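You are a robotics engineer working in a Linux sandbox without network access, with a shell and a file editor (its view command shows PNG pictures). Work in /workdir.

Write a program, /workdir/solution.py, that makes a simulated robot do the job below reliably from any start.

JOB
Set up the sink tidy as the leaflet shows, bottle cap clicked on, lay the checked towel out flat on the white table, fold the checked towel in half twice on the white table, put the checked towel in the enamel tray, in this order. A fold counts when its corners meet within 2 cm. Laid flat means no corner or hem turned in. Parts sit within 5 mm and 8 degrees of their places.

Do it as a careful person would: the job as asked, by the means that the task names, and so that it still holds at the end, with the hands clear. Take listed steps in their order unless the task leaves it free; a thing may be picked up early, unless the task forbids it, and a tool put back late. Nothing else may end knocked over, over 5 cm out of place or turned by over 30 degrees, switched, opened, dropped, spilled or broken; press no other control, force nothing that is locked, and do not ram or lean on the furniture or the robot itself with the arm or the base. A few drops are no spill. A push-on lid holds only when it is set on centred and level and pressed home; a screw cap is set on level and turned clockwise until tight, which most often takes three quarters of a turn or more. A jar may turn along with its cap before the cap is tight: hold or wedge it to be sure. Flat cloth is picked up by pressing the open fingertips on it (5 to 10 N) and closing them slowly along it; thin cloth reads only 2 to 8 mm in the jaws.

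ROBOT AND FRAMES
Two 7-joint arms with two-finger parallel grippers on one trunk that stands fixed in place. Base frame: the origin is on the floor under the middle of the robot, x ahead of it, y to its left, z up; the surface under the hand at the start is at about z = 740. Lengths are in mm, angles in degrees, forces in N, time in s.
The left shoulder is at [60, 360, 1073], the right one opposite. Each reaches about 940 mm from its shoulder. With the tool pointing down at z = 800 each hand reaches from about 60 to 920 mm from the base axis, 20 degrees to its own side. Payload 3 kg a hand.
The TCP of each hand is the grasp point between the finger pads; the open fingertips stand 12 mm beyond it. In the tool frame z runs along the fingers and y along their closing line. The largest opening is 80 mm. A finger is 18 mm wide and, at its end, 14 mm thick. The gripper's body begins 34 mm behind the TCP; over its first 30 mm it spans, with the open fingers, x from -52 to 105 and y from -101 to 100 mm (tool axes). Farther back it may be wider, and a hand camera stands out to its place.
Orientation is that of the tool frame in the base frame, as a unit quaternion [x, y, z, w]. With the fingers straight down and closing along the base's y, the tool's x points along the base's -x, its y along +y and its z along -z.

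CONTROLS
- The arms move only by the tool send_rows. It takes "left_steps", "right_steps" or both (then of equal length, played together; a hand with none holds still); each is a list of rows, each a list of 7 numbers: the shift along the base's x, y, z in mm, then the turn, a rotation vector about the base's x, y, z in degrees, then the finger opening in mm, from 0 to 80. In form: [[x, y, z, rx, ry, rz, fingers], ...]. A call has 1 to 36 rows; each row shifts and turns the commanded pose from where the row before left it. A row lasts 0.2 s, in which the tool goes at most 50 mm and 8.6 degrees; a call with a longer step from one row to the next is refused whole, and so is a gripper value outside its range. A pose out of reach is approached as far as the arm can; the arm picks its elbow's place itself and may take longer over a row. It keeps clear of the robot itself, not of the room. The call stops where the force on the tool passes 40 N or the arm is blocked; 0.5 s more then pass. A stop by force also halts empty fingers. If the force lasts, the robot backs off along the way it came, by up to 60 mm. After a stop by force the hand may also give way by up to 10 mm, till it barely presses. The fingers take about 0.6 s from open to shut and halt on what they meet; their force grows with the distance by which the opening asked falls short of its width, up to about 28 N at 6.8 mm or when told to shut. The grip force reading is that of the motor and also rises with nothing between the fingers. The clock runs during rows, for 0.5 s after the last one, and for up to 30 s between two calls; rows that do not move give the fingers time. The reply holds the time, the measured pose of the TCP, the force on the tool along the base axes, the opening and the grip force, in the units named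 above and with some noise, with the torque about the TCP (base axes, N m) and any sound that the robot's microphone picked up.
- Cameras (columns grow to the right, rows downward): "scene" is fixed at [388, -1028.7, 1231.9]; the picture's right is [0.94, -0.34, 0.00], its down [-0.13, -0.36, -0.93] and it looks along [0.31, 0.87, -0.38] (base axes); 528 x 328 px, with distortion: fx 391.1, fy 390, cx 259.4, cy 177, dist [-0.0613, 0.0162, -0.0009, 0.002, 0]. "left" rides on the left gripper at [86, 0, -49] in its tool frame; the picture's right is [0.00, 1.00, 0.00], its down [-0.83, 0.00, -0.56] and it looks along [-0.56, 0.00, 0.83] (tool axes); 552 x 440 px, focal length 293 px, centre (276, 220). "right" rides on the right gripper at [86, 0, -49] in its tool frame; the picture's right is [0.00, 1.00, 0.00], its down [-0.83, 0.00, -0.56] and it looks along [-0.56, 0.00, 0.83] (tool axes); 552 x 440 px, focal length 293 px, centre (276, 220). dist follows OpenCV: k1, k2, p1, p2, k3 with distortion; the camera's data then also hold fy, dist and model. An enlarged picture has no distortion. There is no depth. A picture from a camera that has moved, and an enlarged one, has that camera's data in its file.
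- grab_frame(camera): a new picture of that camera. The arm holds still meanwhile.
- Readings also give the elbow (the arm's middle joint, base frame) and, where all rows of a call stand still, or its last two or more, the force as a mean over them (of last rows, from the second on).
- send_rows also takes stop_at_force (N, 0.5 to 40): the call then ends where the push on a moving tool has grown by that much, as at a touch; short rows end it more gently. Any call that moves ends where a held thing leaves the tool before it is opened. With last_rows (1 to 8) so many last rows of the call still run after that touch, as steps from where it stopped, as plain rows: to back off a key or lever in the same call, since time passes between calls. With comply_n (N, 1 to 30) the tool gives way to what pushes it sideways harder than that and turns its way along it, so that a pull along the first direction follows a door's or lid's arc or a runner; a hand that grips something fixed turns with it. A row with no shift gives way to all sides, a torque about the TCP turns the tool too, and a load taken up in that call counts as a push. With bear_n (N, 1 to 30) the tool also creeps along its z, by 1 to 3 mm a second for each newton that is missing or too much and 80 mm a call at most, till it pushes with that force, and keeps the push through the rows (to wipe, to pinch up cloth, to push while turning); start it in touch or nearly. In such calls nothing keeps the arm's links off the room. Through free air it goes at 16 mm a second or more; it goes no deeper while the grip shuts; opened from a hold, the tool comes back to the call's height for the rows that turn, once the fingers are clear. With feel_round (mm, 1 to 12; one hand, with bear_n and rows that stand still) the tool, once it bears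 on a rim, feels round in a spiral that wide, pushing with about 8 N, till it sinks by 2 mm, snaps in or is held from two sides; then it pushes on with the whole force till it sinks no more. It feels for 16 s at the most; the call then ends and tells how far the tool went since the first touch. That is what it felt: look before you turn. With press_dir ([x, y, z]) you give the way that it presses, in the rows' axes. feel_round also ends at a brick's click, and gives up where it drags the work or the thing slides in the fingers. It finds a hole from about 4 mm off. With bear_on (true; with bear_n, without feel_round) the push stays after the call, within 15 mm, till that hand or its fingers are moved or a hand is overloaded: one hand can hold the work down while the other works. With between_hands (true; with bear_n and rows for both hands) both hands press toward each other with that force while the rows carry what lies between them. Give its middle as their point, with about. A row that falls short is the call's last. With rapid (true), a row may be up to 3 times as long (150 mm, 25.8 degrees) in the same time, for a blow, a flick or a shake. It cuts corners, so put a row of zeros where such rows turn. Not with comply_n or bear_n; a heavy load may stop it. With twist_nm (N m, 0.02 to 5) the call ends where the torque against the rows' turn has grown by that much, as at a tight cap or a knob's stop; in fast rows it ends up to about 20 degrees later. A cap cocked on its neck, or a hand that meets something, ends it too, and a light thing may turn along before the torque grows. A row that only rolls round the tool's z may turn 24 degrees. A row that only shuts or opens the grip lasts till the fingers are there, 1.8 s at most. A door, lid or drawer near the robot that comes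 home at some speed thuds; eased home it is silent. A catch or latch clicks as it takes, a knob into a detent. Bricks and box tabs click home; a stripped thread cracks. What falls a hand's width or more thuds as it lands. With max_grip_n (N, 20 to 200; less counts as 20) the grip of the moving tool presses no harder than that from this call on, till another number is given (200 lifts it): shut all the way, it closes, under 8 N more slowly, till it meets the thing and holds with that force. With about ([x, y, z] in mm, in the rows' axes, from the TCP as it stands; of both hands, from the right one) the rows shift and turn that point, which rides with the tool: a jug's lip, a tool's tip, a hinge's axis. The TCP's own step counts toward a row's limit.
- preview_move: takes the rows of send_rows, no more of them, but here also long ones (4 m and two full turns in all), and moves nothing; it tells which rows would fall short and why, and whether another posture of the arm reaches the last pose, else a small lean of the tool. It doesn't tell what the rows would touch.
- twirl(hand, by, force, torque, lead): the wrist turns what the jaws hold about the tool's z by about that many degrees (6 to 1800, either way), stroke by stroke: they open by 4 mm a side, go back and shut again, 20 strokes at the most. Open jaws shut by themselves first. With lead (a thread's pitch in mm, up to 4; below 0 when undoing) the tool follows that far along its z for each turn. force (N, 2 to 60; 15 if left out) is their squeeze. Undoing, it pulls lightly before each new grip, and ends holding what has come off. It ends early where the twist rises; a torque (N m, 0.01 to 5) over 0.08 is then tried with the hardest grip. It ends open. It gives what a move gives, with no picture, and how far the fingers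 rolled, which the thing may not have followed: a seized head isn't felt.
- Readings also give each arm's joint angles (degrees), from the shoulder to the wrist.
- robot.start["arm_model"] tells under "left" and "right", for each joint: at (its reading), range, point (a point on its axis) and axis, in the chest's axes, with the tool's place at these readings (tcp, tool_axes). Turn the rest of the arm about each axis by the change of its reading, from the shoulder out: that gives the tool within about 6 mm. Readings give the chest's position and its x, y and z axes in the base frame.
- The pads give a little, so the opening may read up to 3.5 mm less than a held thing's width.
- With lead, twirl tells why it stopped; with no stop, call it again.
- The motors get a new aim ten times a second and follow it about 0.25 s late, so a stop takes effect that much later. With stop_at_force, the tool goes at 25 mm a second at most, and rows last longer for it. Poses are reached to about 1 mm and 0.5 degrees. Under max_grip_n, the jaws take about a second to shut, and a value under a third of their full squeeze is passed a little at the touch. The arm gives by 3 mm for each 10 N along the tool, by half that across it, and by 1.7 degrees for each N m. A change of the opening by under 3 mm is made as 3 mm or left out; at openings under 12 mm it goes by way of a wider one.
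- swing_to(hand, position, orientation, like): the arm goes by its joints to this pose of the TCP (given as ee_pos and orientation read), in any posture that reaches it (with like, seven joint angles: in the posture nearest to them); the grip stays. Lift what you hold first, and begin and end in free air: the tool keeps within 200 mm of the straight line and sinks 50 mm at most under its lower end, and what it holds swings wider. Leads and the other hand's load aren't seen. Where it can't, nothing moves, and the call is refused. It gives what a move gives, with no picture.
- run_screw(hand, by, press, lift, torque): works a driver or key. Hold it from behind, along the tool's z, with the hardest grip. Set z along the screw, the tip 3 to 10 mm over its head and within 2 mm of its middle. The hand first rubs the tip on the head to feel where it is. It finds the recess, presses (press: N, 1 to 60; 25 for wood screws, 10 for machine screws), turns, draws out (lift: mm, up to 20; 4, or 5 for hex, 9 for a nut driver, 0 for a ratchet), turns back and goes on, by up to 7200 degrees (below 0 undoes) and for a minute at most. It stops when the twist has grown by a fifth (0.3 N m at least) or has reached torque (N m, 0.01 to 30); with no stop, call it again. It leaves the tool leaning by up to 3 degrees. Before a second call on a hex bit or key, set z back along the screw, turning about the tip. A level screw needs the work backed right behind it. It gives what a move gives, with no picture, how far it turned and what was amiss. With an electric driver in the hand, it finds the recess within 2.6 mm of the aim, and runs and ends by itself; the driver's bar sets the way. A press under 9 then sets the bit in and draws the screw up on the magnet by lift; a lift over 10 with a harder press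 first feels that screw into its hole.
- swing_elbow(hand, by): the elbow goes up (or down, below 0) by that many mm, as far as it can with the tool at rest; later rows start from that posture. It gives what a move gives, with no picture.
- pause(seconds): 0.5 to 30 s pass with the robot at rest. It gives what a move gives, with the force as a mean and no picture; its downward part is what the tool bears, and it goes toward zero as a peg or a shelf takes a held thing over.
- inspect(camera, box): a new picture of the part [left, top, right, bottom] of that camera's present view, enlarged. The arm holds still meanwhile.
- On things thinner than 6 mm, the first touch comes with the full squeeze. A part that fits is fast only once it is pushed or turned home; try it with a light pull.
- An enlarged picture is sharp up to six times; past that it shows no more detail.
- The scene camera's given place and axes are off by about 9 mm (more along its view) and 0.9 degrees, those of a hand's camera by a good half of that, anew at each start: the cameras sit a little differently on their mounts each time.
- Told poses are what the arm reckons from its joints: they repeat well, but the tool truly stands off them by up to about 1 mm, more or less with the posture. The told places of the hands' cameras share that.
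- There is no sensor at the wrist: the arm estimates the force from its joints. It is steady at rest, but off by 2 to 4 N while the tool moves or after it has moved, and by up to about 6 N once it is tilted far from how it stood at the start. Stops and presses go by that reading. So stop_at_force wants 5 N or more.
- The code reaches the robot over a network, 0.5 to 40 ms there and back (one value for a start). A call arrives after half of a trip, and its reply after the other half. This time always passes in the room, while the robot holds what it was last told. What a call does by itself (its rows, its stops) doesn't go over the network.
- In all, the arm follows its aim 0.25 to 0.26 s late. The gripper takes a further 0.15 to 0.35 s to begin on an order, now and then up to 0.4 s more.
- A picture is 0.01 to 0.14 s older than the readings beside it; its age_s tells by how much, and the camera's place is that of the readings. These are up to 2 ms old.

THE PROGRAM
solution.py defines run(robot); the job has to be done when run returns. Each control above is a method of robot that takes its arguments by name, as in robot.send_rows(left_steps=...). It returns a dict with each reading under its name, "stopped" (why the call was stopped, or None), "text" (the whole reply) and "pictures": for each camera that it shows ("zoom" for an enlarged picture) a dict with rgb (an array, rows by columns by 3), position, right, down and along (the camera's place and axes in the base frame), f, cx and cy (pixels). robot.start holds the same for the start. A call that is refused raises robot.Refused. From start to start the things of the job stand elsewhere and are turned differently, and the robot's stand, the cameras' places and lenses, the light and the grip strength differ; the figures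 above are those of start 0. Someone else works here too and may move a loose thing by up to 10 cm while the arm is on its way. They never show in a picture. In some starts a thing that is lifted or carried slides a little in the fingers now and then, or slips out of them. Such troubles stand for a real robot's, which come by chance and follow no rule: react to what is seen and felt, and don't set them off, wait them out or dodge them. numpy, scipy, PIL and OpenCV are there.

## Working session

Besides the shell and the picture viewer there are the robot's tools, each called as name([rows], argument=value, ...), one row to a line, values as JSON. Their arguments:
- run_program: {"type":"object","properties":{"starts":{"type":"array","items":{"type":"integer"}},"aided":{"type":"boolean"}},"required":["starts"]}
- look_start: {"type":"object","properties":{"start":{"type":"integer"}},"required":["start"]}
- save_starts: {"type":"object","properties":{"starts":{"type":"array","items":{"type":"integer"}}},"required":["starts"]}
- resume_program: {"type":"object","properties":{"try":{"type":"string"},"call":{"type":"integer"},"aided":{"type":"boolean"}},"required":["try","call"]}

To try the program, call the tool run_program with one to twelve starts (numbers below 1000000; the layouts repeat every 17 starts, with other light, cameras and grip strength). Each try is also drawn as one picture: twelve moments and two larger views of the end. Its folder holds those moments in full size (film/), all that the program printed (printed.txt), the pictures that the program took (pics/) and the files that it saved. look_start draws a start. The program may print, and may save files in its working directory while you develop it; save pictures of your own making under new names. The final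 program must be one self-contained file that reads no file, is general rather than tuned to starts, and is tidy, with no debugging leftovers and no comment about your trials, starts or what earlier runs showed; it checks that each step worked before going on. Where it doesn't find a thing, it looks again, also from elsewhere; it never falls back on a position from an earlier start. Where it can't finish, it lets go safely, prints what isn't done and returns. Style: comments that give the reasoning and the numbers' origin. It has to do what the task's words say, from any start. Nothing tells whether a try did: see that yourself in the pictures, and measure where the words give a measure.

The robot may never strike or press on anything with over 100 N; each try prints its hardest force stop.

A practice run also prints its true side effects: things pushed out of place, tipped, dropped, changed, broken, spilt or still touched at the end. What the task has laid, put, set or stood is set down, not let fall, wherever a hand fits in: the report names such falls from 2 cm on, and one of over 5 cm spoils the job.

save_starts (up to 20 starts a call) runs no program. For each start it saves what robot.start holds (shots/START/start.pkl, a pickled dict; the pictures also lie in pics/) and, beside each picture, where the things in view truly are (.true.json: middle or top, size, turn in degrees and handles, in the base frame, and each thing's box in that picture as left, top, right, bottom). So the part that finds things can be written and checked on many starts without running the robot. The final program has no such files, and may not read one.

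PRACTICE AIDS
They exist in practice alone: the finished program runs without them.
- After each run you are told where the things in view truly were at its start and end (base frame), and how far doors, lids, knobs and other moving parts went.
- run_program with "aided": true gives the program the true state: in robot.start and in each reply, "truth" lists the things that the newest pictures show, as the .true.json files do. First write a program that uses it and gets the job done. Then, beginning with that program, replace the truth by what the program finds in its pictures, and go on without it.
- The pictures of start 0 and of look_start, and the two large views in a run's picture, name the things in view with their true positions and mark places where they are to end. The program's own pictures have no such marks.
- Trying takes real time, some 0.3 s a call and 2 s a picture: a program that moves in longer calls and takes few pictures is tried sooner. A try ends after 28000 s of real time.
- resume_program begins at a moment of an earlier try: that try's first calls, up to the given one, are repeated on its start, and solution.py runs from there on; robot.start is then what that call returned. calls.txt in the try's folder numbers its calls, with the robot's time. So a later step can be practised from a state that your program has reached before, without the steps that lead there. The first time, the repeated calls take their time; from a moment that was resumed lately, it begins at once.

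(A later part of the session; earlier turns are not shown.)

```bash
cd /workdir; cat dev/h0.py dev/lib.py dev/pk.py dev/res.sh dev/ed.py dev/sim0.py; ls runs | tail -60; ls shots
```

```text
NAMES = {'tidy': 'sink tidy', 'sponge': 'dish sponge', 'cup': 'brush cup', 'brush': 'pot brush', 'bottle': 'soap bottle', 'cap': 'bottle cap', 'tray': 'enamel tray', 'leaflet': 'sink tidy leaflet'}
W = {}
def see(rig, hand, tag):
    view = View(snap(rig, hand, tag), rig.width(hand), MOUNT[hand])
    for k, n in NAMES.items():
        for t in rig.state['truth']:
            if t['name'] != n: continue
            p = np.array([*t['centre'][:2], t['foot_top_z'][0], t['yaw'], 0, 0], float)
            if k == 'leaflet': p[:2] -= 96 * heading(p[3] + 90)
            if k in W and np.linalg.norm(p[:2] - W[k][:2]) > 6 and not tag.startswith(k): log('   MOVED', k, W[k], p, tag)
            if t['tilt'] > 2: log('   TILT', k, t['tilt'], tag)
            W[k] = p
    truth(rig)
    return view
MOUNT = {h: np.zeros(6) for h in HANDS}
SEAT = {'sponge': (0, 36, 6), 'cup': (-39, -16, 6), 'brush': (-39, -16, 10), 'bottle': (39, -16, 6), 'cap': (39, -16, 106)}
GRIP = {'sponge': (54, 45, 36), 'cup': (62, 76, 64), 'brush': (90, 56, 44), 'bottle': (112, 48, 40), 'cap': (16, 54, 44)}
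ENTRY = {'sponge': 32, 'cup': 32, 'brush': 72, 'bottle': 32, 'cap': 120}
def seat(name):
    t = W['tidy']; x, y, z = SEAT[name]
    return np.r_[t[:2] + x * heading(t[3]) + y * heading(t[3] + 90), TABLE + z, t[3], 0, 0]
def others(*names): return {k: v for k, v in W.items() if k not in names}
def plan(name):
    h = 'right'; src, dst = W[name], seat(name); height, wide, narrow = GRIP[name]
    flat = name == 'sponge'
    def best(place, opening, yaws, rolls, pitch, along):
        xy = place[:2] + along * heading(place[3]); mid = middle_yaw(h, xy)
        P = np.array([pose(xy, place[2] + height, wrap(place[3] + y, mid), pitch, r) for y in yaws for r in rolls])
        c = np.minimum(clearance(P, hand_points(opening), others(name)), 16)
        ok = np.array([in_reach(h, p) and in_reach(h, p + [0, 0, 130, 0, 0, 0]) for p in P])
        off = np.abs(P[:, 3] - mid)
        s = np.where(ok, c, -999) - np.abs(P[:, 3] - mid + 30) / 60 - np.maximum(off - 145, 0) / 3 - np.abs(P[:, 5]) / 4
        if flat: s -= np.abs(wrap(P[:, 3] - place[3], 0, 180)) / 5
        return s.max(), P[s.argmax()], c[s.argmax()]
    plans = []
    around = np.arange(0, 360, 10)
    for pitch in (0, 12, -12, 22, 32):
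        for along in (0, -22, 22) if flat else (0,):
            for yaw in (0, 180) if flat else around if name == 'bottle' else (None,):
                if yaw is None: a, b = best(src, wide, around, [0], pitch, 0), best(dst, narrow, around, [0], pitch, 0)
                else:
                    a = best(src, wide, yaw + np.array([0, -10, 10, -20, 20] if flat else [0]), (0, -9, 9, -18, 18) if flat else [0], pitch, along)
                    b = best(dst, narrow, [yaw], [0], pitch, along)
                plans.append((min(a[0], b[0]) + 0.2 * max(a[0], b[0]) - abs(pitch) * 0.2 - abs(along) / 8, a[1], b[1], a[2], b[2], along))
    best = max(plans, key=lambda p: p[0])
    log('  plan', name, np.round(best[1]), np.round(best[2]), np.round(best[3:], 1))
    return best[1:3]
def travel(rig, hand, goal, load=None, skip=(), step=45):
    start = rig.aim[hand]; pts = hand_points(max(rig.grip[hand], 40))
    if load is not None: pts = np.vstack([pts, load])
    for z in np.arange(max(start[2], goal[2]), 1200, 15):
        a, b = start.copy(), goal.copy(); a[2] = b[2] = z
        way = np.linspace(a, b, 14)
        if clearance(way[1:-1], pts, others(*skip)).min() > (6 if load is not None else 20): break
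    return rig.move({hand: a, 'step': step}, {hand: b, 'step': step}, {hand: goal, 'step': step})
def orbit(rig, hand, target, distance, count, tag, pitches=(0, 15, -12, 30, 42), spread=135):
    c = [viewpoint(hand, target, distance, y, pitches, W) for y in middle_yaw(hand, target) + np.arange(-spread, spread + 1, 15)]
    c = [p for p in c if p is not None]
    idx = np.unique(np.linspace(0, len(c) - 1, count).round().astype(int))
    if abs(c[-1][3] - rig.aim[hand][3]) < abs(c[0][3] - rig.aim[hand][3]): idx = idx[::-1]
    rig.grip[hand] = 80; views = []
    for i in idx: travel(rig, hand, c[i]); rig.unwind(hand); views.append(see(rig, hand, tag))
    return views
def assemble(rig):
    h = 'right'
    V = orbit(rig, h, W['tidy'][:3] + [0, 0, 32], 240, 4, 'tidy_orbit'); fit('tidy', W['tidy'], V, others('tidy'), (0, 1, 3), (16, 9, 4, 2.5, 2, 2), MOUNT[h])
    for name in SEAT:
        orbit(rig, h, W[name][:3] + [0, 0, 40], 230, 3, name + '_orbit', (-12, 0, 15, 30, 42) if name == 'bottle' else (0, 15, -12, 30, 42), 120)
        A, B = plan(name); height, wide, narrow = GRIP[name]
        rig.grip[h] = wide
        travel(rig, h, A + [0, 0, 70, 0, 0, 0]); see(rig, h, name + '_hover')
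        if np.linalg.norm(W[name][:2] - A[:2]) > 2:
            A, B = plan(name); travel(rig, h, A + [0, 0, 70, 0, 0, 0])
        rig.move({h: A + [0, 0, 20, 0, 0, 0], 'step': 25}, {h: A, 'step': 10}); see(rig, h, name + '_open')
        rig.jaws([h], [19 if name == 'sponge' else 0]); say(rig, name + ' gripped', [h]); see(rig, h, name + '_shut')
        r = PROFILES[name][0][0] if name in PROFILES else 0
        foot = np.array([[*(r * heading(a)), 0] for a in range(0, 360, 30)]) if r else grid([-42, 0, 42], [-12, 12], [0]) @ Rotation.from_euler('z', W['tidy'][3], degrees=True).as_matrix().T
        load = attitude(B).inv().apply(foot + np.r_[seat(name)[:2] - B[:2], -height])
        if A[5]: rig.go(h, A + [0, 0, 25, 0, 0, 0], 15)
        over = B.copy(); over[2] = TABLE + ENTRY[name] + 9 + height
        travel(rig, h, over, load, (name,), 30); see(rig, h, name + '_over'); say(rig, 'over', [h])
        err = seat(name) - W[name]; log('   error', err[:2].round(1), round(wrap(err[3])), 'z', W[name][2] - rig.aim[h][2] + height)
        if np.abs(err[:2]).max() > 1.2: B[:2] += err[:2]; over[:2] += err[:2]; rig.go(h, over)
        if name == 'cap':
            rig.go(h, B - [0, 0, 12, 0, 0, 0], 2, stop_at_force=8); say(rig, 'touch', [h])
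            st = rig.shift([h], (0, 0, -14), 1.5, stop_at_force=28); say(rig, 'pressed', [h]); log(rig.state['text'][-300:])
        else:
            rig.go(h, B - [0, 0, 3, 0, 0, 0], 4, stop_at_force=8); say(rig, f'in (want {B[2]})', [h])
        see(rig, h, name + '_in')
        rig.jaws([h], [narrow]); rig.go(h, np.r_[rig.aim[h][:2], 945, rig.aim[h][3:]]); see(rig, h, name + '_done')
        err = seat(name) - W[name]; log('   SEATED', name, err[:3].round(1).tolist(), round(wrap(err[3])))
        if np.abs(err[:3]).max() > 3: print('BAD', name, err[:3].round())

import glob,pickle,os,sys,time
for f in ['a_head']+[os.path.basename(g)[:-3] for g in sorted(glob.glob('/workdir/src/c*.py'))]:
    exec(compile(open(f'/workdir/src/{f}.py').read(),f,'exec'))
np.set_printoptions(precision=2,suppress=True,linewidth=170)
NAMES = {'tidy': 'sink tidy', 'sponge': 'dish sponge', 'cup': 'brush cup', 'brush': 'pot brush', 'bottle': 'soap bottle', 'cap': 'bottle cap', 'tray': 'enamel tray', 'leaflet': 'sink tidy leaflet'}
def load(pat, mounts=None):
    out=[]
    for f in sorted(glob.glob(pat)):
        d=pickle.load(open(f,'rb')); s=d['state']
        h=min(HANDS,key=lambda h:np.linalg.norm(np.subtract(s[h+'_ee_pos'],d['pic']['position'])))
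        v=View(d['pic'],s[h+'_grip_width'],mounts[h] if mounts else np.zeros(6)); v.hand=h; v.file=f; v.state=s; v.T={}; v.truth={t['name']:t for t in d['truth'] or []}
        for k,n in NAMES.items():
            t=v.truth.get(n)
            if t:
                p=np.array([*t['centre'][:2],t['foot_top_z'][0],t['yaw'],0,0],float)
                if k=='leaflet': p[:2]-=96*heading(p[3]+90)
                v.T[k]=p
        out.append(v)
    return out
def draw(v,name,place,others={},zoom=3,size=130):
    e=edges_of(name,to_own(place,v.eye)); P=to_base(place,e[:,:3]); sh=v.shows(P,{**{o:(a,2.0) for o,a in others.items()},name:(place,-0.8)})
    p=v.project(P); c=(p.min(0)+p.max(0))/2-size/2
    M=np.array([[zoom,0,-c[0]*zoom],[0,zoom,-c[1]*zoom]])
    im=cv2.warpAffine(np.ascontiguousarray((v.rgb*(0.6+0.4*v.free[...,None]))[:,:,::-1]).astype(np.uint8),M,(int(size*zoom),)*2,flags=cv2.INTER_CUBIC)
    for q,s in zip((p-c)*zoom,sh):
        if s: cv2.circle(im,tuple(np.round(q).astype(int)),1,(255,0,255),-1)
    return im
def show(ims,cols):
    ims=list(ims)
    while len(ims)%cols: ims.append(ims[0]*0)
    cv2.imwrite('/workdir/tmp/a.png',np.vstack([np.hstack(ims[i:i+cols]) for i in range(0,len(ims),cols)]))
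def mounts_of(run):
    f=run+'/mounts.npy'
    if os.path.exists(f): return dict(zip(HANDS,np.load(f)))
    M={}
    for h,n in (('left','tray'),('right','tidy')):
        V=load(f'{run}/*_{n}_orbit.pkl'); M[h]=np.zeros(6)
        if not V: continue
        T={}; [T.update(v.T) for v in V]
        t0=time.process_time()
        p,q=fit(n,T[n]+[2,-2,0,1,0,0],V,{k:T[k] for k in T if k!=n},(0,1,3),(16,9,4,2.5,2,2),M[h])
        print(run,n,len(V),'err',(p-T[n])[[0,1,3]],'q',round(q,2),'mount',M[h],round(time.process_time()-t0,1))
    np.save(f,[M[h] for h in HANDS]); return M
import sys,glob,pickle,cv2,numpy as np,os
# usage: pk.py cols scale glob...
cols=int(sys.argv[1]); sc=float(sys.argv[2]); ims=[]
for g in sys.argv[3:]:
  for f in sorted(glob.glob(g)):
    im=pickle.load(open(f,'rb'))['pic']['rgb'][:,:,::-1] if f.endswith('pkl') else cv2.imread(f)
    c=np.zeros((440,552,3),np.uint8); h,w=min(440,im.shape[0]),min(552,im.shape[1]); c[:h,:w]=im[:h,:w]
    c=cv2.resize(c,None,fx=sc,fy=sc,interpolation=cv2.INTER_AREA if sc<1 else cv2.INTER_CUBIC)
    cv2.putText(c,f.split('/')[1][4:]+' '+os.path.basename(f)[:-4],(5,14),0,0.45,(0,255,255),1); ims.append(c)
while len(ims)%cols: ims.append(ims[0]*0)
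cv2.imwrite('tmp/a.png',np.vstack([np.hstack(ims[i:i+cols]) for i in range(0,len(ims),cols)]))
#!/bin/sh
grep -E "STOP|SHORT|refused" runs/$1_start*/log.txt | sed 's/runs.\(...\)_start//; s/.log.txt//' | cut -c1-${2:-170}
def sub(f, a, b):
    s = open(f).read(); assert s.count(a) == 1, (f, a, s.count(a)); open(f, 'w').write(s.replace(a, b))
def between(f, a, b, new):
    s = open(f).read(); i = s.index(a); j = s.index(b, i) if b else len(s); open(f, 'w').write(s[:i] + new + s[j:])
# offline: line and reach for all layouts with the parts seated
exec(open('/workdir/solution.py').read())
L=pickle.load(open('/workdir/tmp/layouts.pkl','rb'))
SEAT = {'sponge': (0, 36, 6), 'cup': (-39, -16, 6), 'brush': (-39, -16, 10), 'bottle': (39, -16, 6), 'cap': (39, -16, 106)}
for s in sorted(L):
    out=[]
    for seated in (1,0):
        r=Room.__new__(Room); r.rig=None; r.things=dict(L[s]['T']); r.front=L[s]['F']; r.park={'left':np.zeros(6)}
        t=r.things['tidy']
        if seated:
            for k,(x,y,z) in SEAT.items(): r.things[k]=np.r_[t[:2]+x*heading(t[3])+y*heading(t[3]+90),TABLE+z,t[3],0,0]
        out.append(Towel(r).line)
    print(s,r.front,out)
046_start0
046_start1
046_start10
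046_start11
046_start13
046_start14
046_start16
046_start4
046_start5
046_start7
046_start8
046_start9
047_start1
047_start12
047_start13
047_start15
047_start16
047_start2
047_start3
047_start4
047_start6
047_start7
047_start8
047_start9
048_start0
048_start1
048_start10
048_start11
048_start13
048_start14
048_start16
048_start2
048_start4
048_start5
048_start6
048_start9
049_start0
049_start1
049_start11
049_start12
049_start14
049_start15
049_start16
049_start3
049_start5
049_start6
049_start7
049_start8
050_start0
050_start10
050_start11
050_start12
050_start13
050_start16
050_start2
050_start3
050_start4
050_start5
050_start6
050_start9
0
1
10
11
12
13
14
15
16
2
3
4
5
6
7
8
9
```

View /workdir/start0/pics/000_scene.png

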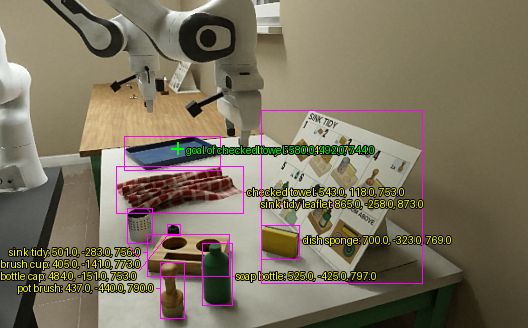

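```bash
cd /workdir; ls runs/045_start*/ -d; ls runs/050_start13; ls runs/017_start3 | head -80; cat runs/050_start13/log.txt | cut -c1-220
```

```text
runs/045_start0/
runs/045_start1/
runs/045_start10/
runs/045_start11/
runs/045_start13/
runs/045_start15/
runs/045_start16/
runs/045_start2/
runs/045_start3/
runs/045_start6/
runs/045_start8/
runs/045_start9/
001_survey.pkl
002_survey.pkl
003_survey.pkl
004_survey.pkl
005_tray_orbit.pkl
006_tray_orbit.pkl
007_tray_orbit.pkl
009_pleated.pkl
010_drawn.pkl
011_spread.pkl
012_hung.pkl
013_hung.pkl
014_hung.pkl
015_smooth.pkl
016_smooth.pkl
017_hung.pkl
018_hung.pkl
019_smooth.pkl
020_smooth.pkl
021_spread.pkl
022_hung.pkl
023_hung.pkl
024_hung.pkl
025_smooth.pkl
026_smooth.pkl
027_hung.pkl
028_hung.pkl
029_smooth.pkl
030_smooth.pkl
calls.txt
film
film.png
log.txt
pics
printed.txt
solution.py
mount [ 4.98 18.42 -4.4   0.45  0.22 -1.17]
{'wide': 50, 'more': 1, 'aside': -1, 'low': 763, 'gap': 55, 'tube': (28, 40), 'high': 806, 'plateau': 140}
line 290 front 260.0
   rim 2.9
   tray [564.0, 750.0, 740.0, -69.0, 0.0, 0.0] [564.0, 750.0, 740.0, -69.0, 0.0, 0.0]
  [44] towel pleated [[353, 10, 741], [668, -71, 741], [711, 141, 742], [395, 227, 741]] 780.0 0.39 sides [325, 216, 327, 221] spread 404 w 80.1 80.1
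   cloth 68451 9 True [351. 228.] -16 [[348, 13], [660, -66], [700, 143], [385, 231]]
   bear 5 [[3.2], [4.4]] [751.7]
  [62] towel drawn [[353, 10, 741], [668, -71, 741], [700, 235, 742], [390, 224, 741]] 779.0 0.46 sides [325, 308, 310, 217] spread 414 w 80.1 80.1
   cloth 80891 16 True [344. 305.] -4 [[348, 12], [660, -65], [687, 236], [383, 233]]
   bear 7 [[4.5, 1.3], [6.8, 3.6], [7.0, 5.8]] [751.1, 750.0]
   held [0.0, 2.6]
   bear 9 [[5.5], [7.3]] [750.5]
   held [2.6, 2.6]
   stretch 244 [1.0, 0.8, 1.6, 0.8, 1.2, 3.4]
  [119] towel spread [[340, 53, 741], [611, 37, 741], [604, 539, 741], [378, 561, 741]] 772.0 0.79 sides [271, 502, 227, 509] spread 573 w 80.1 80.1
   cloth 138827 65 True [292. 521.] -4 [[338, 57], [603, 43], [625, 557], [368, 555]]
   bear 4.5 [[1.5, 4.2], [4.5, 3.6]] [751.8, 752.9]
  [142] towel hung [[247, 62, 693], [553, 37, 741], [588, 544, 745], [242, 571, 739]] 747.0 0.97 sides [311, 508, 347, 511] spread 618 w 79.6 79.8
   cloth 157987 87 False [322. 536.] 1 [[251, 58], [545, 43], [549, 549], [236, 568]]
  [144] towel hung [[247, 62, 693], [553, 37, 741], [588, 544, 745], [242, 571, 739]] 747.0 0.97 sides [311, 508, 347, 511] spread 618 w 79.6 79.8
   cloth 165417 90 False [351. 528.] -2 [[250, 59], [545, 42], [574, 547], [232, 567]]
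  [145] towel hung [[247, 62, 693], [553, 37, 741], [588, 544, 745], [242, 571, 739]] 747.0 0.97 sides [311, 508, 347, 511] spread 618 w 79.6 79.8
   cloth 165172 88 False [351. 527.] -2 [[251, 58], [546, 43], [574, 546], [241, 568]]
   bear 4.5 [[1.0, 3.9], [3.8, 4.0]] [751.8, 752.9]
  [170] towel smooth [[294, 40, 741], [646, 36, 741], [652, 550, 743], [300, 551, 741]] 744.0 1.0 sides [352, 514, 352, 511] spread 623 w 80.1 80.1
   cloth 174259 96 False [358. 522.] -1 [[298, 42], [636, 41], [637, 551], [321, 546]]
  [172] towel smooth [[294, 40, 741], [646, 36, 741], [652, 550, 743], [300, 551, 741]] 744.0 1.0 sides [352, 514, 352, 511] spread 623 w 80.1 80.1
   cloth 178168 95 True [359. 523.] -1 [[293, 43], [638, 42], [637, 552], [294, 544]]
   flat? [345.0, 510.0, 343.0, 501.0] 95 178168
   bear 4.5 [[2.4, 1.7], [29.1, 4.4]] [751.8, 751.8]
   STOP stopped in row 2 (left hand): the force on the tool passed its limit at 40 N (the readings [[288.0, 542.0, 755.0, -90.0, -5.0, -6.0], [285.0, 64.0, 755.0, 90.0, -0.0, -0.0]]
  [192] towel hung [[252, 38, 692], [553, 40, 741], [557, 550, 743], [239, 546, 697]] 747.0 0.91 sides [305, 510, 321, 508] spread 598 w 79.8 80.1
   cloth 149938 84 False [309. 522.] 1 [[269, 42], [545, 46], [541, 552], [265, 548]]
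  [193] towel hung [[252, 38, 692], [553, 40, 741], [557, 550, 743], [239, 546, 697]] 747.0 0.91 sides [305, 510, 321, 508] spread 598 w 79.8 80.1
   cloth 154184 84 True [312. 521.] 1 [[252, 39], [546, 46], [541, 553], [241, 548]]
   bear 4.5 [[0.4, 5.1], [1.8, 5.2], [4.6, 5.3]] [750.7, 752.9]
  [220] towel smooth [[293, 43, 741], [645, 37, 741], [655, 550, 742], [303, 554, 741]] 745.0 1.0 sides [352, 513, 352, 511] spread 623 w 79.8 79.8
   cloth 173270 96 False [359. 520.] -1 [[320, 46], [634, 43], [639, 551], [323, 547]]
  [221] towel smooth [[293, 43, 741], [645, 37, 741], [655, 550, 742], [303, 554, 741]] 745.0 1.0 sides [352, 513, 352, 511] spread 623 w 79.8 79.8
   cloth 177755 94 True [360. 522.] -1 [[292, 46], [637, 43], [640, 551], [295, 546]]
   flat? [345.0, 508.0, 345.0, 500.0] 94 177755
   bear 7 [[1.4, 4.1], [3.1, 6.6], [5.6, 6.0]] [750.0, 751.1]
   held [2.3, 2.6]
   stretch 244 [0.7, 0.0, -0.1, 0.9]
  [263] towel spread [[335, 27, 741], [615, 40, 741], [620, 545, 741], [342, 543, 741]] 774.0 0.84 sides [280, 505, 278, 516] spread 591 w 80.1 80.1
   cloth 146921 65 True [301. 523.] 0 [[333, 31], [624, 30], [606, 549], [334, 536]]
   bear 4.5 [[2.7, 1.6], [4.6, 3.1], [4.8, 4.9]] [756.2, 750.7]
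  [289] towel hung [[247, 24, 694], [555, 37, 741], [550, 544, 749], [242, 535, 691]] 749.0 0.9 sides [312, 507, 314, 511] spread 604 w 79.6 79.8
   cloth 152063 84 False [308. 522.] 1 [[251, 26], [546, 42], [535, 550], [260, 535]]
  [290] towel hung [[247, 24, 694], [555, 37, 741], [550, 544, 749], [242, 535, 691]] 749.0 0.9 sides [312, 507, 314, 511] spread 604 w 79.6 79.8
   cloth 150713 82 False [307. 522.] 1 [[252, 26], [546, 42], [535, 549], [261, 535]]
  [292] towel hung [[247, 24, 694], [555, 37, 741], [550, 544, 749], [242, 535, 691]] 749.0 0.9 sides [312, 507, 314, 511] spread 604 w 79.6 79.8
   cloth 150367 84 False [307. 522.] 1 [[251, 26], [546, 42], [535, 549], [261, 535]]
   bear 4.5 [[7.8, 3.2], [7.8, 4.5]] [752.9, 751.8]
  [317] towel smooth [[292, 35, 741], [645, 32, 741], [655, 546, 741], [304, 547, 741]] 746.0 1.0 sides [353, 514, 351, 512] spread 627 w 79.6 79.8
   cloth 174314 96 False [358. 521.] -1 [[319, 39], [635, 37], [639, 546], [309, 539]]
  [319] towel smooth [[292, 35, 741], [645, 32, 741], [655, 546, 741], [304, 547, 741]] 746.0 1.0 sides [353, 514, 351, 512] spread 627 w 79.6 79.8
   cloth 178373 96 True [360. 524.] -1 [[291, 39], [636, 37], [640, 547], [298, 540]]
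   flat? [345.0, 510.0, 342.0, 501.0] 96 178373
   bear 4.5 [[13.3, 2.7], [13.7, 5.0]] [752.9, 751.8]
  [343] towel hung [[252, 41, 689], [552, 36, 741], [565, 549, 741], [236, 551, 708]] 746.0 0.92 sides [305, 513, 331, 511] spread 605 w 80.1 80.1
   cloth 152601 84 False [314. 524.] 0 [[266, 42], [543, 40], [550, 550], [275, 550]]
  [345] towel hung [[252, 41, 689], [552, 36, 741], [565, 549, 741], [236, 551, 708]] 746.0 0.92 sides [305, 513, 331, 511] spread 605 w 80.1 80.1
   cloth 155870 82 True [317. 523.] 0 [[252, 43], [544, 41], [551, 549], [241, 549]]
   bear 4.5 [[6.2, 1.4], [6.1, 3.9]] [752.9, 751.8]
  [370] towel smooth [[292, 38, 741], [645, 37, 741], [653, 549, 741], [302, 551, 741]] 746.0 1.0 sides [353, 512, 351, 513] spread 626 w 80.1 80.1
   cloth 173717 96 False [358. 522.] -1 [[308, 42], [636, 42], [638, 549], [323, 544]]
  [371] towel smooth [[292, 38, 741], [645, 37, 741], [653, 549, 741], [302, 551, 741]] 746.0 1.0 sides [353, 512, 351, 513] spread 626 w 80.1 80.1
   cloth 178258 95 False [359. 523.] -1 [[291, 42], [636, 42], [639, 549], [294, 543]]ls: cannot access 'runs/017_start3': No such file or directory
```

```bash
cd /workdir; python3 dev/pk.py 3 1 'runs/050_start0/001_survey.pkl' 'runs/050_start2/001_survey.pkl' 'runs/050_start3/001_survey.pkl' 'runs/050_start4/001_survey.pkl' 'runs/050_start5/001_survey.pkl' 'runs/050_start6/001_survey.pkl' 'runs/050_start9/001_survey.pkl' 'runs/050_start10/001_survey.pkl' 'runs/050_start13/001_survey.pkl'
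```

```text
(no output)
```

View /workdir/tmp/a.png

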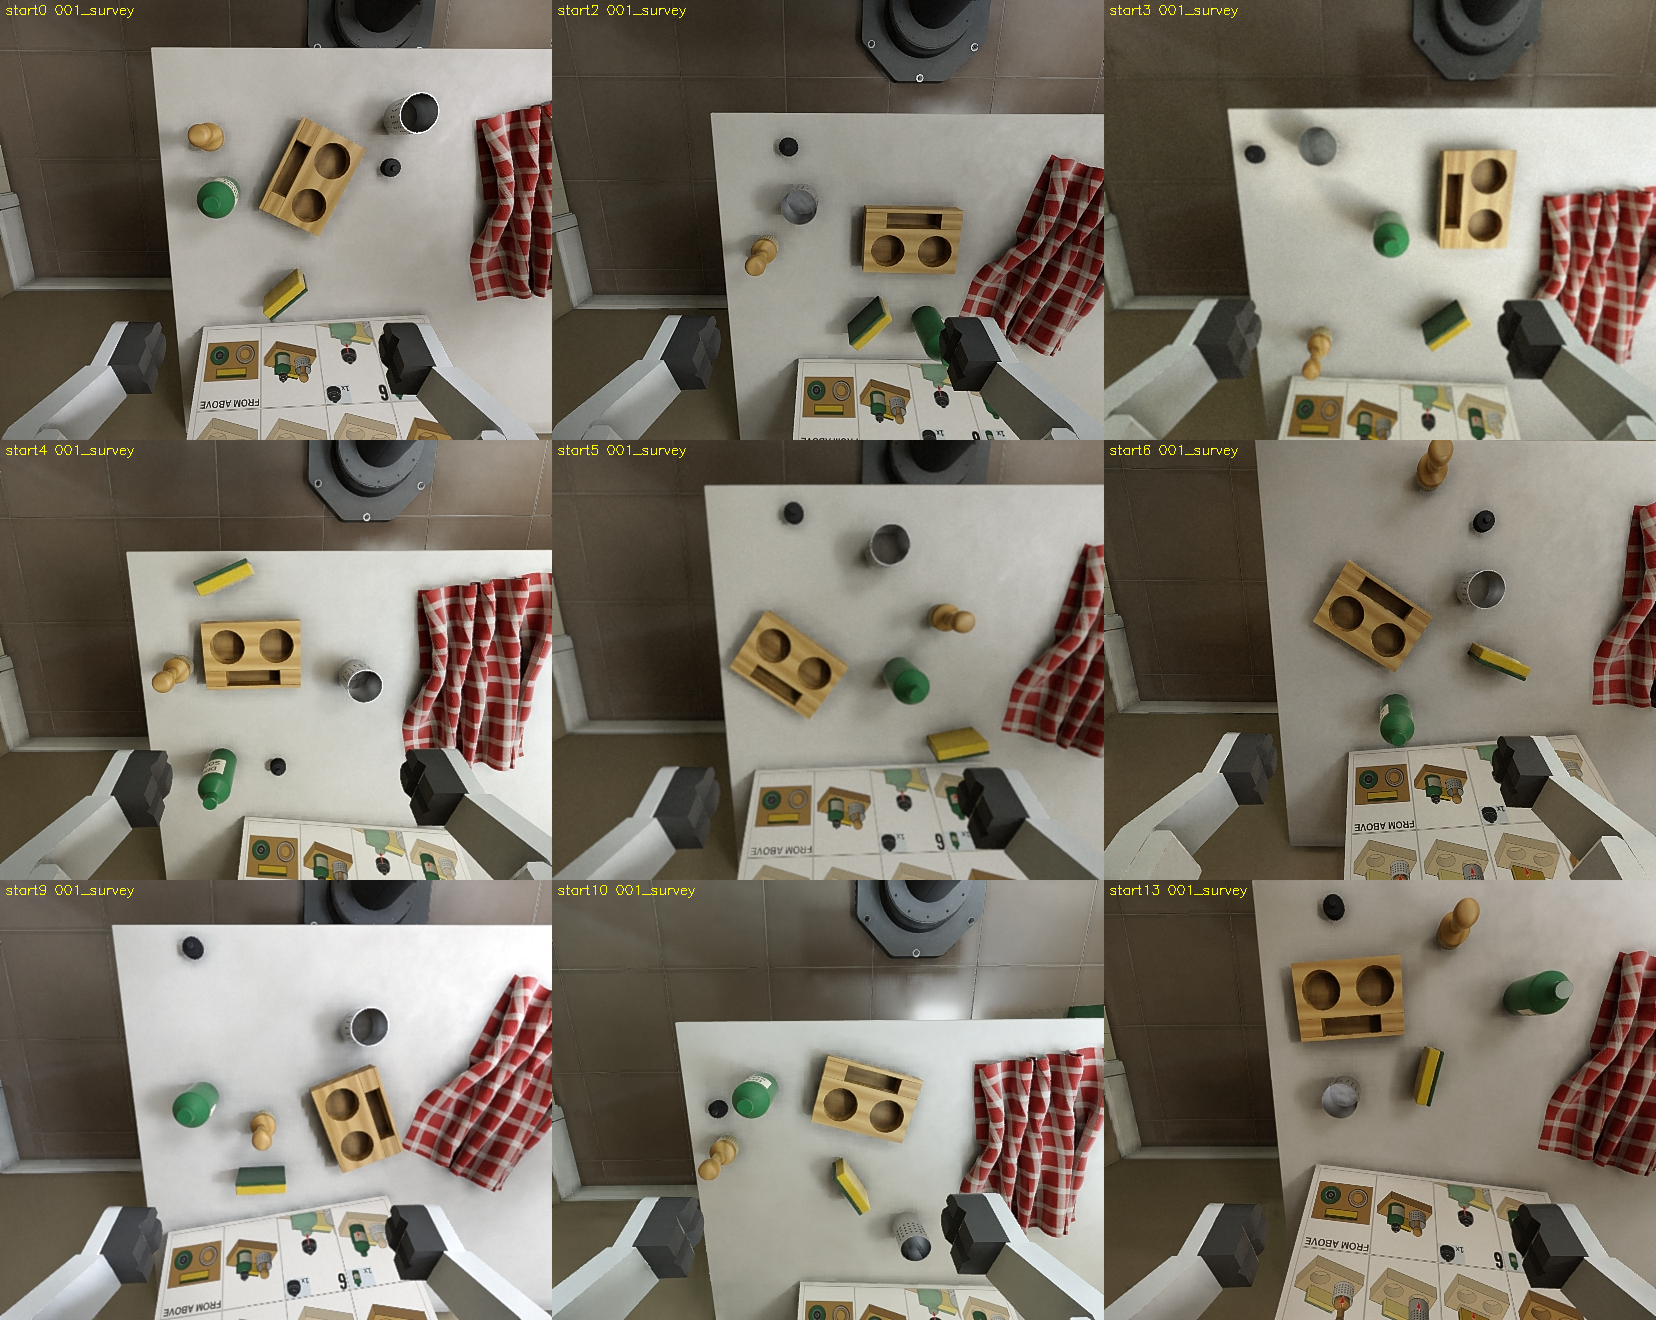

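```bash
cd /workdir; ls runs | grep -E "^0(0|1|2)" | tr '\n' ' '; echo; ls runs/017_start0 2>/dev/null | head -100 | tr '\n' ' '; ls tmp pics | head -60
```

```text
002_start1 003_start0 004_start0 005_start3 006_start3 007_start3 008_start3 009_start3 010_start6 011_start6 012_start6 013_start10 013_start13 013_start9 014_start0 014_start1 014_start10 014_start13 014_start3 014_start6 014_start9 015_start0 015_start12 015_start13 015_start16 015_start5 015_start6 015_start7 015_start9 016_start13 017_start0 017_start10 017_start13 017_start14 017_start2 017_start5 018_start0 019_start1 019_start11 019_start12 019_start13 019_start15 019_start16 019_start3 019_start4 019_start6 019_start7 019_start8 019_start9 020_start1 020_start12 020_start13 020_start15 020_start4 020_start7 021_start1 021_start12 021_start13 021_start15 021_start4 021_start7 022_start0 022_start1 022_start12 022_start13 022_start15 022_start3 022_start4 022_start7 023_start1 023_start12 023_start13 023_start15 023_start4 023_start7 024_start0 024_start12 024_start13 024_start15 024_start4 024_start6 024_start7 024_start9 025_start0 025_start1 025_start12 025_start13 025_start15 025_start4 025_start7 025_start9 026_start0 026_start1 026_start12 026_start13 026_start15 026_start4 026_start7 026_start9 027_start13 028_start13 029_start13 
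001_survey.pkl 002_survey.pkl 003_survey.pkl 004_survey.pkl 005_tidy_orbit.pkl 006_tidy_orbit.pkl 007_tidy_orbit.pkl 008_tidy_orbit.pkl 009_sponge_orbit.pkl 010_sponge_orbit.pkl 011_sponge_orbit.pkl 012_sponge_hover.pkl 013_sponge_open.pkl 014_sponge_shut.pkl 015_sponge_over.pkl 016_sponge_in.pkl 017_sponge_done.pkl 018_cup_orbit.pkl 019_cup_orbit.pkl 020_cup_orbit.pkl 021_cup_hover.pkl 022_cup_open.pkl 023_cup_shut.pkl 024_cup_over.pkl 025_cup_in.pkl 026_cup_done.pkl 027_brush_orbit.pkl 028_brush_orbit.pkl 029_brush_orbit.pkl 030_brush_hover.pkl 031_brush_open.pkl 032_brush_shut.pkl 033_brush_over.pkl 034_brush_in.pkl 035_brush_done.pkl 036_bottle_orbit.pkl 037_bottle_orbit.pkl 038_bottle_orbit.pkl 039_bottle_hover.pkl 040_bottle_open.pkl 041_bottle_shut.pkl 042_bottle_over.pkl 043_bottle_in.pkl 044_bottle_done.pkl 045_cap_orbit.pkl 046_cap_orbit.pkl 047_cap_orbit.pkl 048_cap_hover.pkl 049_cap_open.pkl 050_cap_shut.pkl 051_cap_over.pkl 052_cap_touch.pkl 053_cap_in.pkl 054_cap_done.pkl 055_tray_orbit.pkl 056_tray_orbit.pkl 057_tray_orbit.pkl 058_tray_orbit.pkl 059_tray_hover.pkl 060_tray_slid.pkl 061_pleated.pkl 062_corner.pkl 063_corner.pkl 064_pass.pkl 065_middle1.pkl 066_middle1.pkl 067_hang1.pkl 068_fold1.pkl 069_middle2.pkl 070_middle2.pkl 071_middle2.pkl 072_middle2.pkl 073_middle2.pkl 074_middle2.pkl 075_hang2.pkl 076_fold2.pkl 077_tray_hover.pkl 078_tray_slid.pkl 079_edge.pkl 080_edge.pkl 081_edge.pkl 082_edge.pkl 083_edge.pkl 084_edge.pkl calls.txt film film.png log.txt mounts.npy pics printed.txt solution.py pics:

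tmp:
a.png
all_left_0.png
all_left_1.png
all_right_0.png
all_right_1.png
all_scene_0.png
all_scene_1.png
b.png
c.png
layouts.pkl
p.py
q.py
src_old
t.py
```

```bash
cd /workdir; cat shots/0/pics/*scene*.true.json | head -c 5000; ls shots/0 shots/0/pics
```

```text
{"time_s": 0.0, "things": [{"name": "sink tidy", "centre": [501.0, -283.0, 756.0], "size": [156.0, 110.0, 32.0], "yaw": 154.0, "tilt": 0, "foot_top_z": [740.0, 772.0], "box": [147, 234, 229, 276]}, {"name": "dish sponge", "centre": [700.0, -323.0, 769.0], "size": [84.0, 23.0, 58.0], "yaw": -46.0, "tilt": 0, "foot_top_z": [740.0, 798.0], "box": [261, 225, 299, 259]}, {"name": "brush cup", "centre": [405.0, -141.0, 773.0], "size": [54.0, 54.0, 66.0], "yaw": -103.0, "tilt": 0, "foot_top_z": [740.0, 806.0], "box": [127, 208, 152, 243]}, {"name": "pot brush", "centre": [437.0, -440.0, 790.0], "size": [42.0, 42.0, 101.0], "yaw": 97.0, "tilt": 0, "foot_top_z": [740.0, 841.0], "box": [160, 262, 184, 318]}, {"name": "soap bottle", "centre": [525.0, -425.0, 797.0], "size": [54.0, 54.0, 114.0], "yaw": -146.0, "tilt": 0, "foot_top_z": [740.0, 854.0], "box": [202, 243, 232, 305]}, {"name": "bottle cap", "centre": [484.0, -151.0, 753.0], "size": [30.0, 30.0, 27.0], "yaw": 22.0, "tilt": 0, "foot_top_z": [740.0, 767.0], "box": [167, 224, 180, 235]}, {"name": "checked towel", "centre": [543.0, 118.0, 753.0], "corners": [[356.0, 204.0, 755.0], [408.0, -19.0, 741.0], [729.0, 38.0, 741.0], [683.0, 244.0, 741.0]], "top_z": 781.0, "own_corners": [[408.0, -19.0, 741.0], [729.0, 38.0, 741.0], [683.0, 244.0, 741.0], [356.0, 197.0, 741.0]], "lies_open": 0.39, "box": [116, 166, 243, 213]}, {"name": "white table", "top": [675.0, 70.0, 740.0], "size": [1190.0, 730.0], "yaw": 90.0}, {"name": "towel tray", "top": [580.0, 492.0, 744.0], "size":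 [229.0, 314.0], "yaw": -73.0}, {"name": "sink tidy leaflet", "centre": [865.0, -258.0, 873.0], "size": [420.0, 193.0, 265.0], "yaw": -86.0, "tilt": 0, "foot_top_z": [740.0, 1005.0], "box": [261, 110, 422, 283]}, {"name": "enamel tray", "centre": [580.0, 492.0, 754.0], "size": [235.0, 320.0, 28.0], "yaw": -73.0, "tilt": 0, "foot_top_z": [740.0, 768.0], "box": [124, 136, 220, 170]}]}shots/0:
pics
start.pkl

shots/0/pics:
000_left.json
000_left.png
000_left.true.json
000_right.json
000_right.png
000_right.true.json
000_scene.json
000_scene.png
000_scene.true.json
```

```bash
cd /workdir; python3 dev/pk.py 4 0.75 'runs/019_start3/00[1-4]*.pkl' 'runs/019_start3/0[1-4]*.pkl' 'runs/019_start3/05[0-4]*.pkl' 2>&1 | tail -1; python3 - <<E
import cv2
a=cv2.imread('/workdir/tmp/a.png'); print(a.shape)
E
ls runs/019_start3 | tr '\n' ' '; ls runs/002_start1 runs/002_start1/pics runs/003_start0/pics | head -40; cat runs/019_start3/log.txt | head -50 | cut -c1-200
```

```text
(4290, 1656, 3)
001_survey.pkl 002_survey.pkl 003_survey.pkl 004_survey.pkl 005_tidy_orbit.pkl 006_tidy_orbit.pkl 007_tidy_orbit.pkl 008_tidy_orbit.pkl 009_sponge_orbit.pkl 010_sponge_orbit.pkl 011_sponge_orbit.pkl 012_sponge_hover.pkl 013_sponge_open.pkl 014_sponge_shut.pkl 015_sponge_over.pkl 016_sponge_in.pkl 017_sponge_done.pkl 018_cup_orbit.pkl 019_cup_orbit.pkl 020_cup_orbit.pkl 021_cup_hover.pkl 022_cup_open.pkl 023_cup_shut.pkl 024_cup_over.pkl 025_cup_in.pkl 026_cup_done.pkl 027_brush_orbit.pkl 028_brush_orbit.pkl 029_brush_orbit.pkl 030_brush_hover.pkl 031_brush_open.pkl 032_brush_shut.pkl 033_brush_over.pkl 034_brush_in.pkl 035_brush_done.pkl 036_bottle_orbit.pkl 037_bottle_orbit.pkl 038_bottle_orbit.pkl 039_bottle_hover.pkl 040_bottle_open.pkl 041_bottle_shut.pkl 042_bottle_over.pkl 043_bottle_in.pkl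 044_bottle_done.pkl 045_cap_orbit.pkl 046_cap_orbit.pkl 047_cap_orbit.pkl 048_cap_hover.pkl 049_cap_open.pkl 050_cap_shut.pkl 051_cap_over.pkl 052_cap_in.pkl 053_cap_done.pkl 054_tray_orbit.pkl 055_tray_orbit.pkl 056_tray_orbit.pkl 057_tray_orbit.pkl 058_tray_hover.pkl 059_tray_slid.pkl 060_pleated.pkl 061_corner.pkl 062_corner.pkl 063_pass.pkl 064_corner.pkl 065_corner.pkl 066_pass.pkl 067_corner.pkl 068_corner.pkl 069_corner.pkl 070_corner.pkl 071_corner.pkl 072_corner.pkl 073_pass.pkl 074_corner.pkl 075_corner.pkl 076_pass.pkl 077_middle1.pkl 078_middle1.pkl 079_hang1.pkl 080_fold1.pkl 081_middle2.pkl 082_middle2.pkl 083_lifted.pkl 084_hang2.pkl 085_fold2.pkl calls.txt film film.png log.txt pics printed.txt solution.py runs/002_start1:
pics

runs/002_start1/pics:
000_left.json
000_left.png
000_right.json
000_right.png
000_scene.json
000_scene.png

runs/003_start0/pics:
000_left.json
000_left.png
000_right.json
000_right.png
000_scene.json
000_scene.png
002_right.json
002_right.png
003_zoom.json
003_zoom.png
005_right.json
005_right.png
006_zoom.json
006_zoom.png
009_left.json
009_left.png
010_scene.json
010_scene.png
011_zoom.json
011_zoom.png
012_zoom.json
012_zoom.png
   unwind right [34.0, 42.0, -32.0, 82.0, 24.0, 63.0, 63.0] [11.0, 37.0, 0.0, 82.0, 0.0, 60.0, 75.0] [11.0, 38.0, -0.0, 83.0, 0.0, 60.0, 75.0] [-0.3, -0.4, 0.5, -0.1, 0.0, 0.3]
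  plan sponge [ 754. -210.  794.  -50.  -12.    0.] [ 525. -225.  800.    0.  -12.    0.] [16.  14.4 22. ]
  plan sponge [ 754. -210.  794.  -50.  -12.    0.] [ 525. -225.  800.    0.  -12.    0.] [16.  14.4 22. ]
[39] sponge gripped: r p=[754.0, -210.1, 794.2] F=[1.4, -2.0, -0.1] w=14.8
[42] over: r p=[524.6, -225.4, 835.4] F=[1.5, -0.9, 0.0] w=19.3
   error [-222.    2.] 50 z -41.0
[48] in (want 800.0): r p=[303.4, -223.6, 800.0] F=[1.6, -1.5, 0.5] w=19.3
   SHORT [303.0, -223.0, 945.0, 0.0, -12.0, 0.0] ["right hand 1 (row 1: the arm would meet the robot's body; short by 35.0 mm and 0.0 degrees)"]
   SEATED sponge [-222.0, 2.0, 6.0] 50
   SHORT [463.0, -427.0, 944.0, -84.0, 0.0, 0.0] ["right hand 1 (row 1: the arm would meet the robot's body; short by 36.0 mm and 0.0 degrees)"]
   unwind right [-45.0, 10.0, 57.0, 166.0, -108.0, 11.0, 118.0] [32.0, 13.0, 0.0, 173.0, 0.0, -16.0, 33.0] [-0.0, 14.0, 50.0, 174.0, 61.0, -22.0, -13.0] [0.3, -0.2, 0.0, 0.1, -0.1, -0.0]
   SHORT [463.0, -427.0, 944.0, 36.0, 0.0, 0.0] ['right hand 6 (row 6: joint 5, 6 at its end (1 is at the shoulder); short by 22.0 mm and 3.0 degree']
   unwind right [60.0, -11.0, -37.0, 148.0, 164.0, -33.0, -152.0] [18.0, -34.0, 0.0, 173.0, 0.0, 32.0, 9.0] [-25.0, -58.0, 58.0, 174.0, 61.0, 54.0, -31.0] [-0.5, -0.4, -0.3, -0.1, -0.0, 0.1]
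   unwind right [-41.0, -14.0, 33.0, 153.0, 12.0, 39.0, -174.0] [-9.0, -12.0, 0.0, 153.0, 0.0, 39.0, -165.0] [-8.0, -12.0, -1.0, 153.0, -0.0, 38.0, -165.0] [0.2, -0.7, 0.2, 0.1, 0.3, -0.2]
  plan cup [ 463. -427.  802.    3.    0.    0.] [ 586. -173.  808.   30.    0.    0.] [16. 16.  0.]
[78] cup gripped: r p=[463.0, -426.9, 801.9] F=[1.2, -0.7, -1.1] w=53.6
[81] over: r p=[585.8, -173.0, 842.6] F=[-0.8, -1.1, -0.4] w=53.6
   error [0. 0.] 29 z -1.0
   STOP stopped in row 11 (right hand): the force on the tool changed by as much as was asked; the
[84] in (want 808.0): r p=[586.3, -172.4, 808.2] F=[-0.3, -2.3, 0.3] w=53.6
   SEATED cup [0.0, -1.0, 0.0] 29
   unwind right [-32.0, 52.0, 39.0, 68.0, -32.0, 70.0, -151.0] [-7.0, 45.0, 0.0, 69.0, 0.0, 66.0, -165.0] [-6.0, 45.0, -1.0, 69.0, 0.0, 65.0, -165.0] [0.0, 0.3, -0.6, 0.1, -0.0, -0.1]
  plan brush [ 809. -451.  830.    5.    0.    0.] [ 586. -173.  840.   30.    0.    0.] [16. 16.  0.]
[109] brush gripped: r p=[809.1, -451.3, 830.3] F=[0.4, -1.0, -0.4] w=29.0
[113] over: r p=[585.4, -172.3, 910.9] F=[1.3, -1.9, -1.4] w=29.0
   error [ 1. -1.] -10 z 0.0
   STOP stopped in row 20 (right hand): the force on the tool changed by as much as was asked; the
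[117] in (want 840.0): r p=[586.6, -172.5, 840.2] F=[0.8, -2.5, 0.6] w=29.0
   SEATED brush [-1.0, -1.0, 0.0] -10
   unwind right [49.0, 9.0, -40.0, 132.0, -10.0, 40.0, 89.0] [12.0, 7.0, 0.0, 132.0, 0.0, 40.0, 84.0] [28.0, 7.0, -18.0, 132.0, -15.0, 41.0, 92.0] [-0.1, 0.2, -0.1, -0.1, 0.0, -0.2]
  plan bottle [ 595. -325.  852.  -19.    0.    0.] [ 508. -173.  858.   80.    0.    0.] [16. 16.  0.]
[144] bottle gripped: r p=[595.2, -324.6, 852.3] F=[-1.9, -0.7, 1.4] w=21.4
[148] over: r p=[507.9, -172.2, 892.8] F=[-0.4, -1.3, -2.7] w=21.4
   error [ 1. -1.] 0 z -1.0
   STOP stopped in row 11 (right hand): the force on the tool changed by as much as was asked; the
[150] in (want 858.0): r p=[508.5, -172.2, 858.6] F=[-0.2, -0.5, -0.8] w=21.4
   SEATED bottle [0.0, -1.0, 0.0] 0
   unwind right [8.0, -6.0, -32.0, 145.0, -4.0, 40.0, -162.0] [-23.0, -5.0, 0.0, 145.0, 0.0, 40.0, -165.0] [-17.0, -5.0, -7.0, 145.0, -1.0, 40.0, -165.0] [0.2, 0.2, 0.3, 0.2, -0.1, -0.2]
  plan cap [ 475. -540.  756.   -5.    0.    0.] [ 508. -173.  862.   40.    0.    0.] [16.  10.4  0. ]
[174] cap gripped: r p=[474.7, -539.6, 755.9] F=[-0.7, -1.2, 0.4] w=29.2
[178] over: r p=[507.5, -173.1, 884.8] F=[0.7, -1.3, -0.1] w=29.2
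   error [1. 0.] -160 z 0.0
   STOP stopped in row 14 (right hand): the force on the tool changed by as much as was asked; the
[182] touch: r p=[508.0, -172.8, 864.1] F=[0.8, -1.4, 0.9] w=29.2
[184] pressed: r p=[508.8, -172.5, 856.9] F=[0.1, -0.1, 16.3] w=29.5
ce: 23.2
right_joint angles: [2.0, 12.8, 19.6, 140.3, -9.2, 27.7, -10.8]
right_elbow: [204.9, -327.1, 1364.1]
right joints allow a turn about the tool's z of: [140.0, -230.0]
chest position: [-0.2, 0.2, 1072.8]
```

```bash
cd /workdir; python3 - <<E
import cv2,numpy as np
ims=[cv2.imread(f'runs/003_start0/pics/{n}.png') for n in ('003_zoom','006_zoom','011_zoom','012_zoom')]
print([i.shape for i in ims])
H=max(i.shape[0] for i in ims); W=max(i.shape[1] for i in ims)
c=np.zeros((2*H,2*W,3),np.uint8)
for k,i in enumerate(ims): c[k//2*H:k//2*H+i.shape[0],k%2*W:k%2*W+i.shape[1]]=i
cv2.imwrite('tmp/b.png',c)
E
python3 dev/pk.py 6 0.55 'runs/019_start7/*_hover.pkl' 'runs/019_start7/*_open.pkl' 'runs/019_start7/*p_orbit.pkl' 'runs/019_start7/*_over.pkl' 'runs/019_start7/*_done.pkl'
```

```text
[(440, 552, 3), (440, 552, 3), (328, 528, 3), (328, 528, 3)]
```

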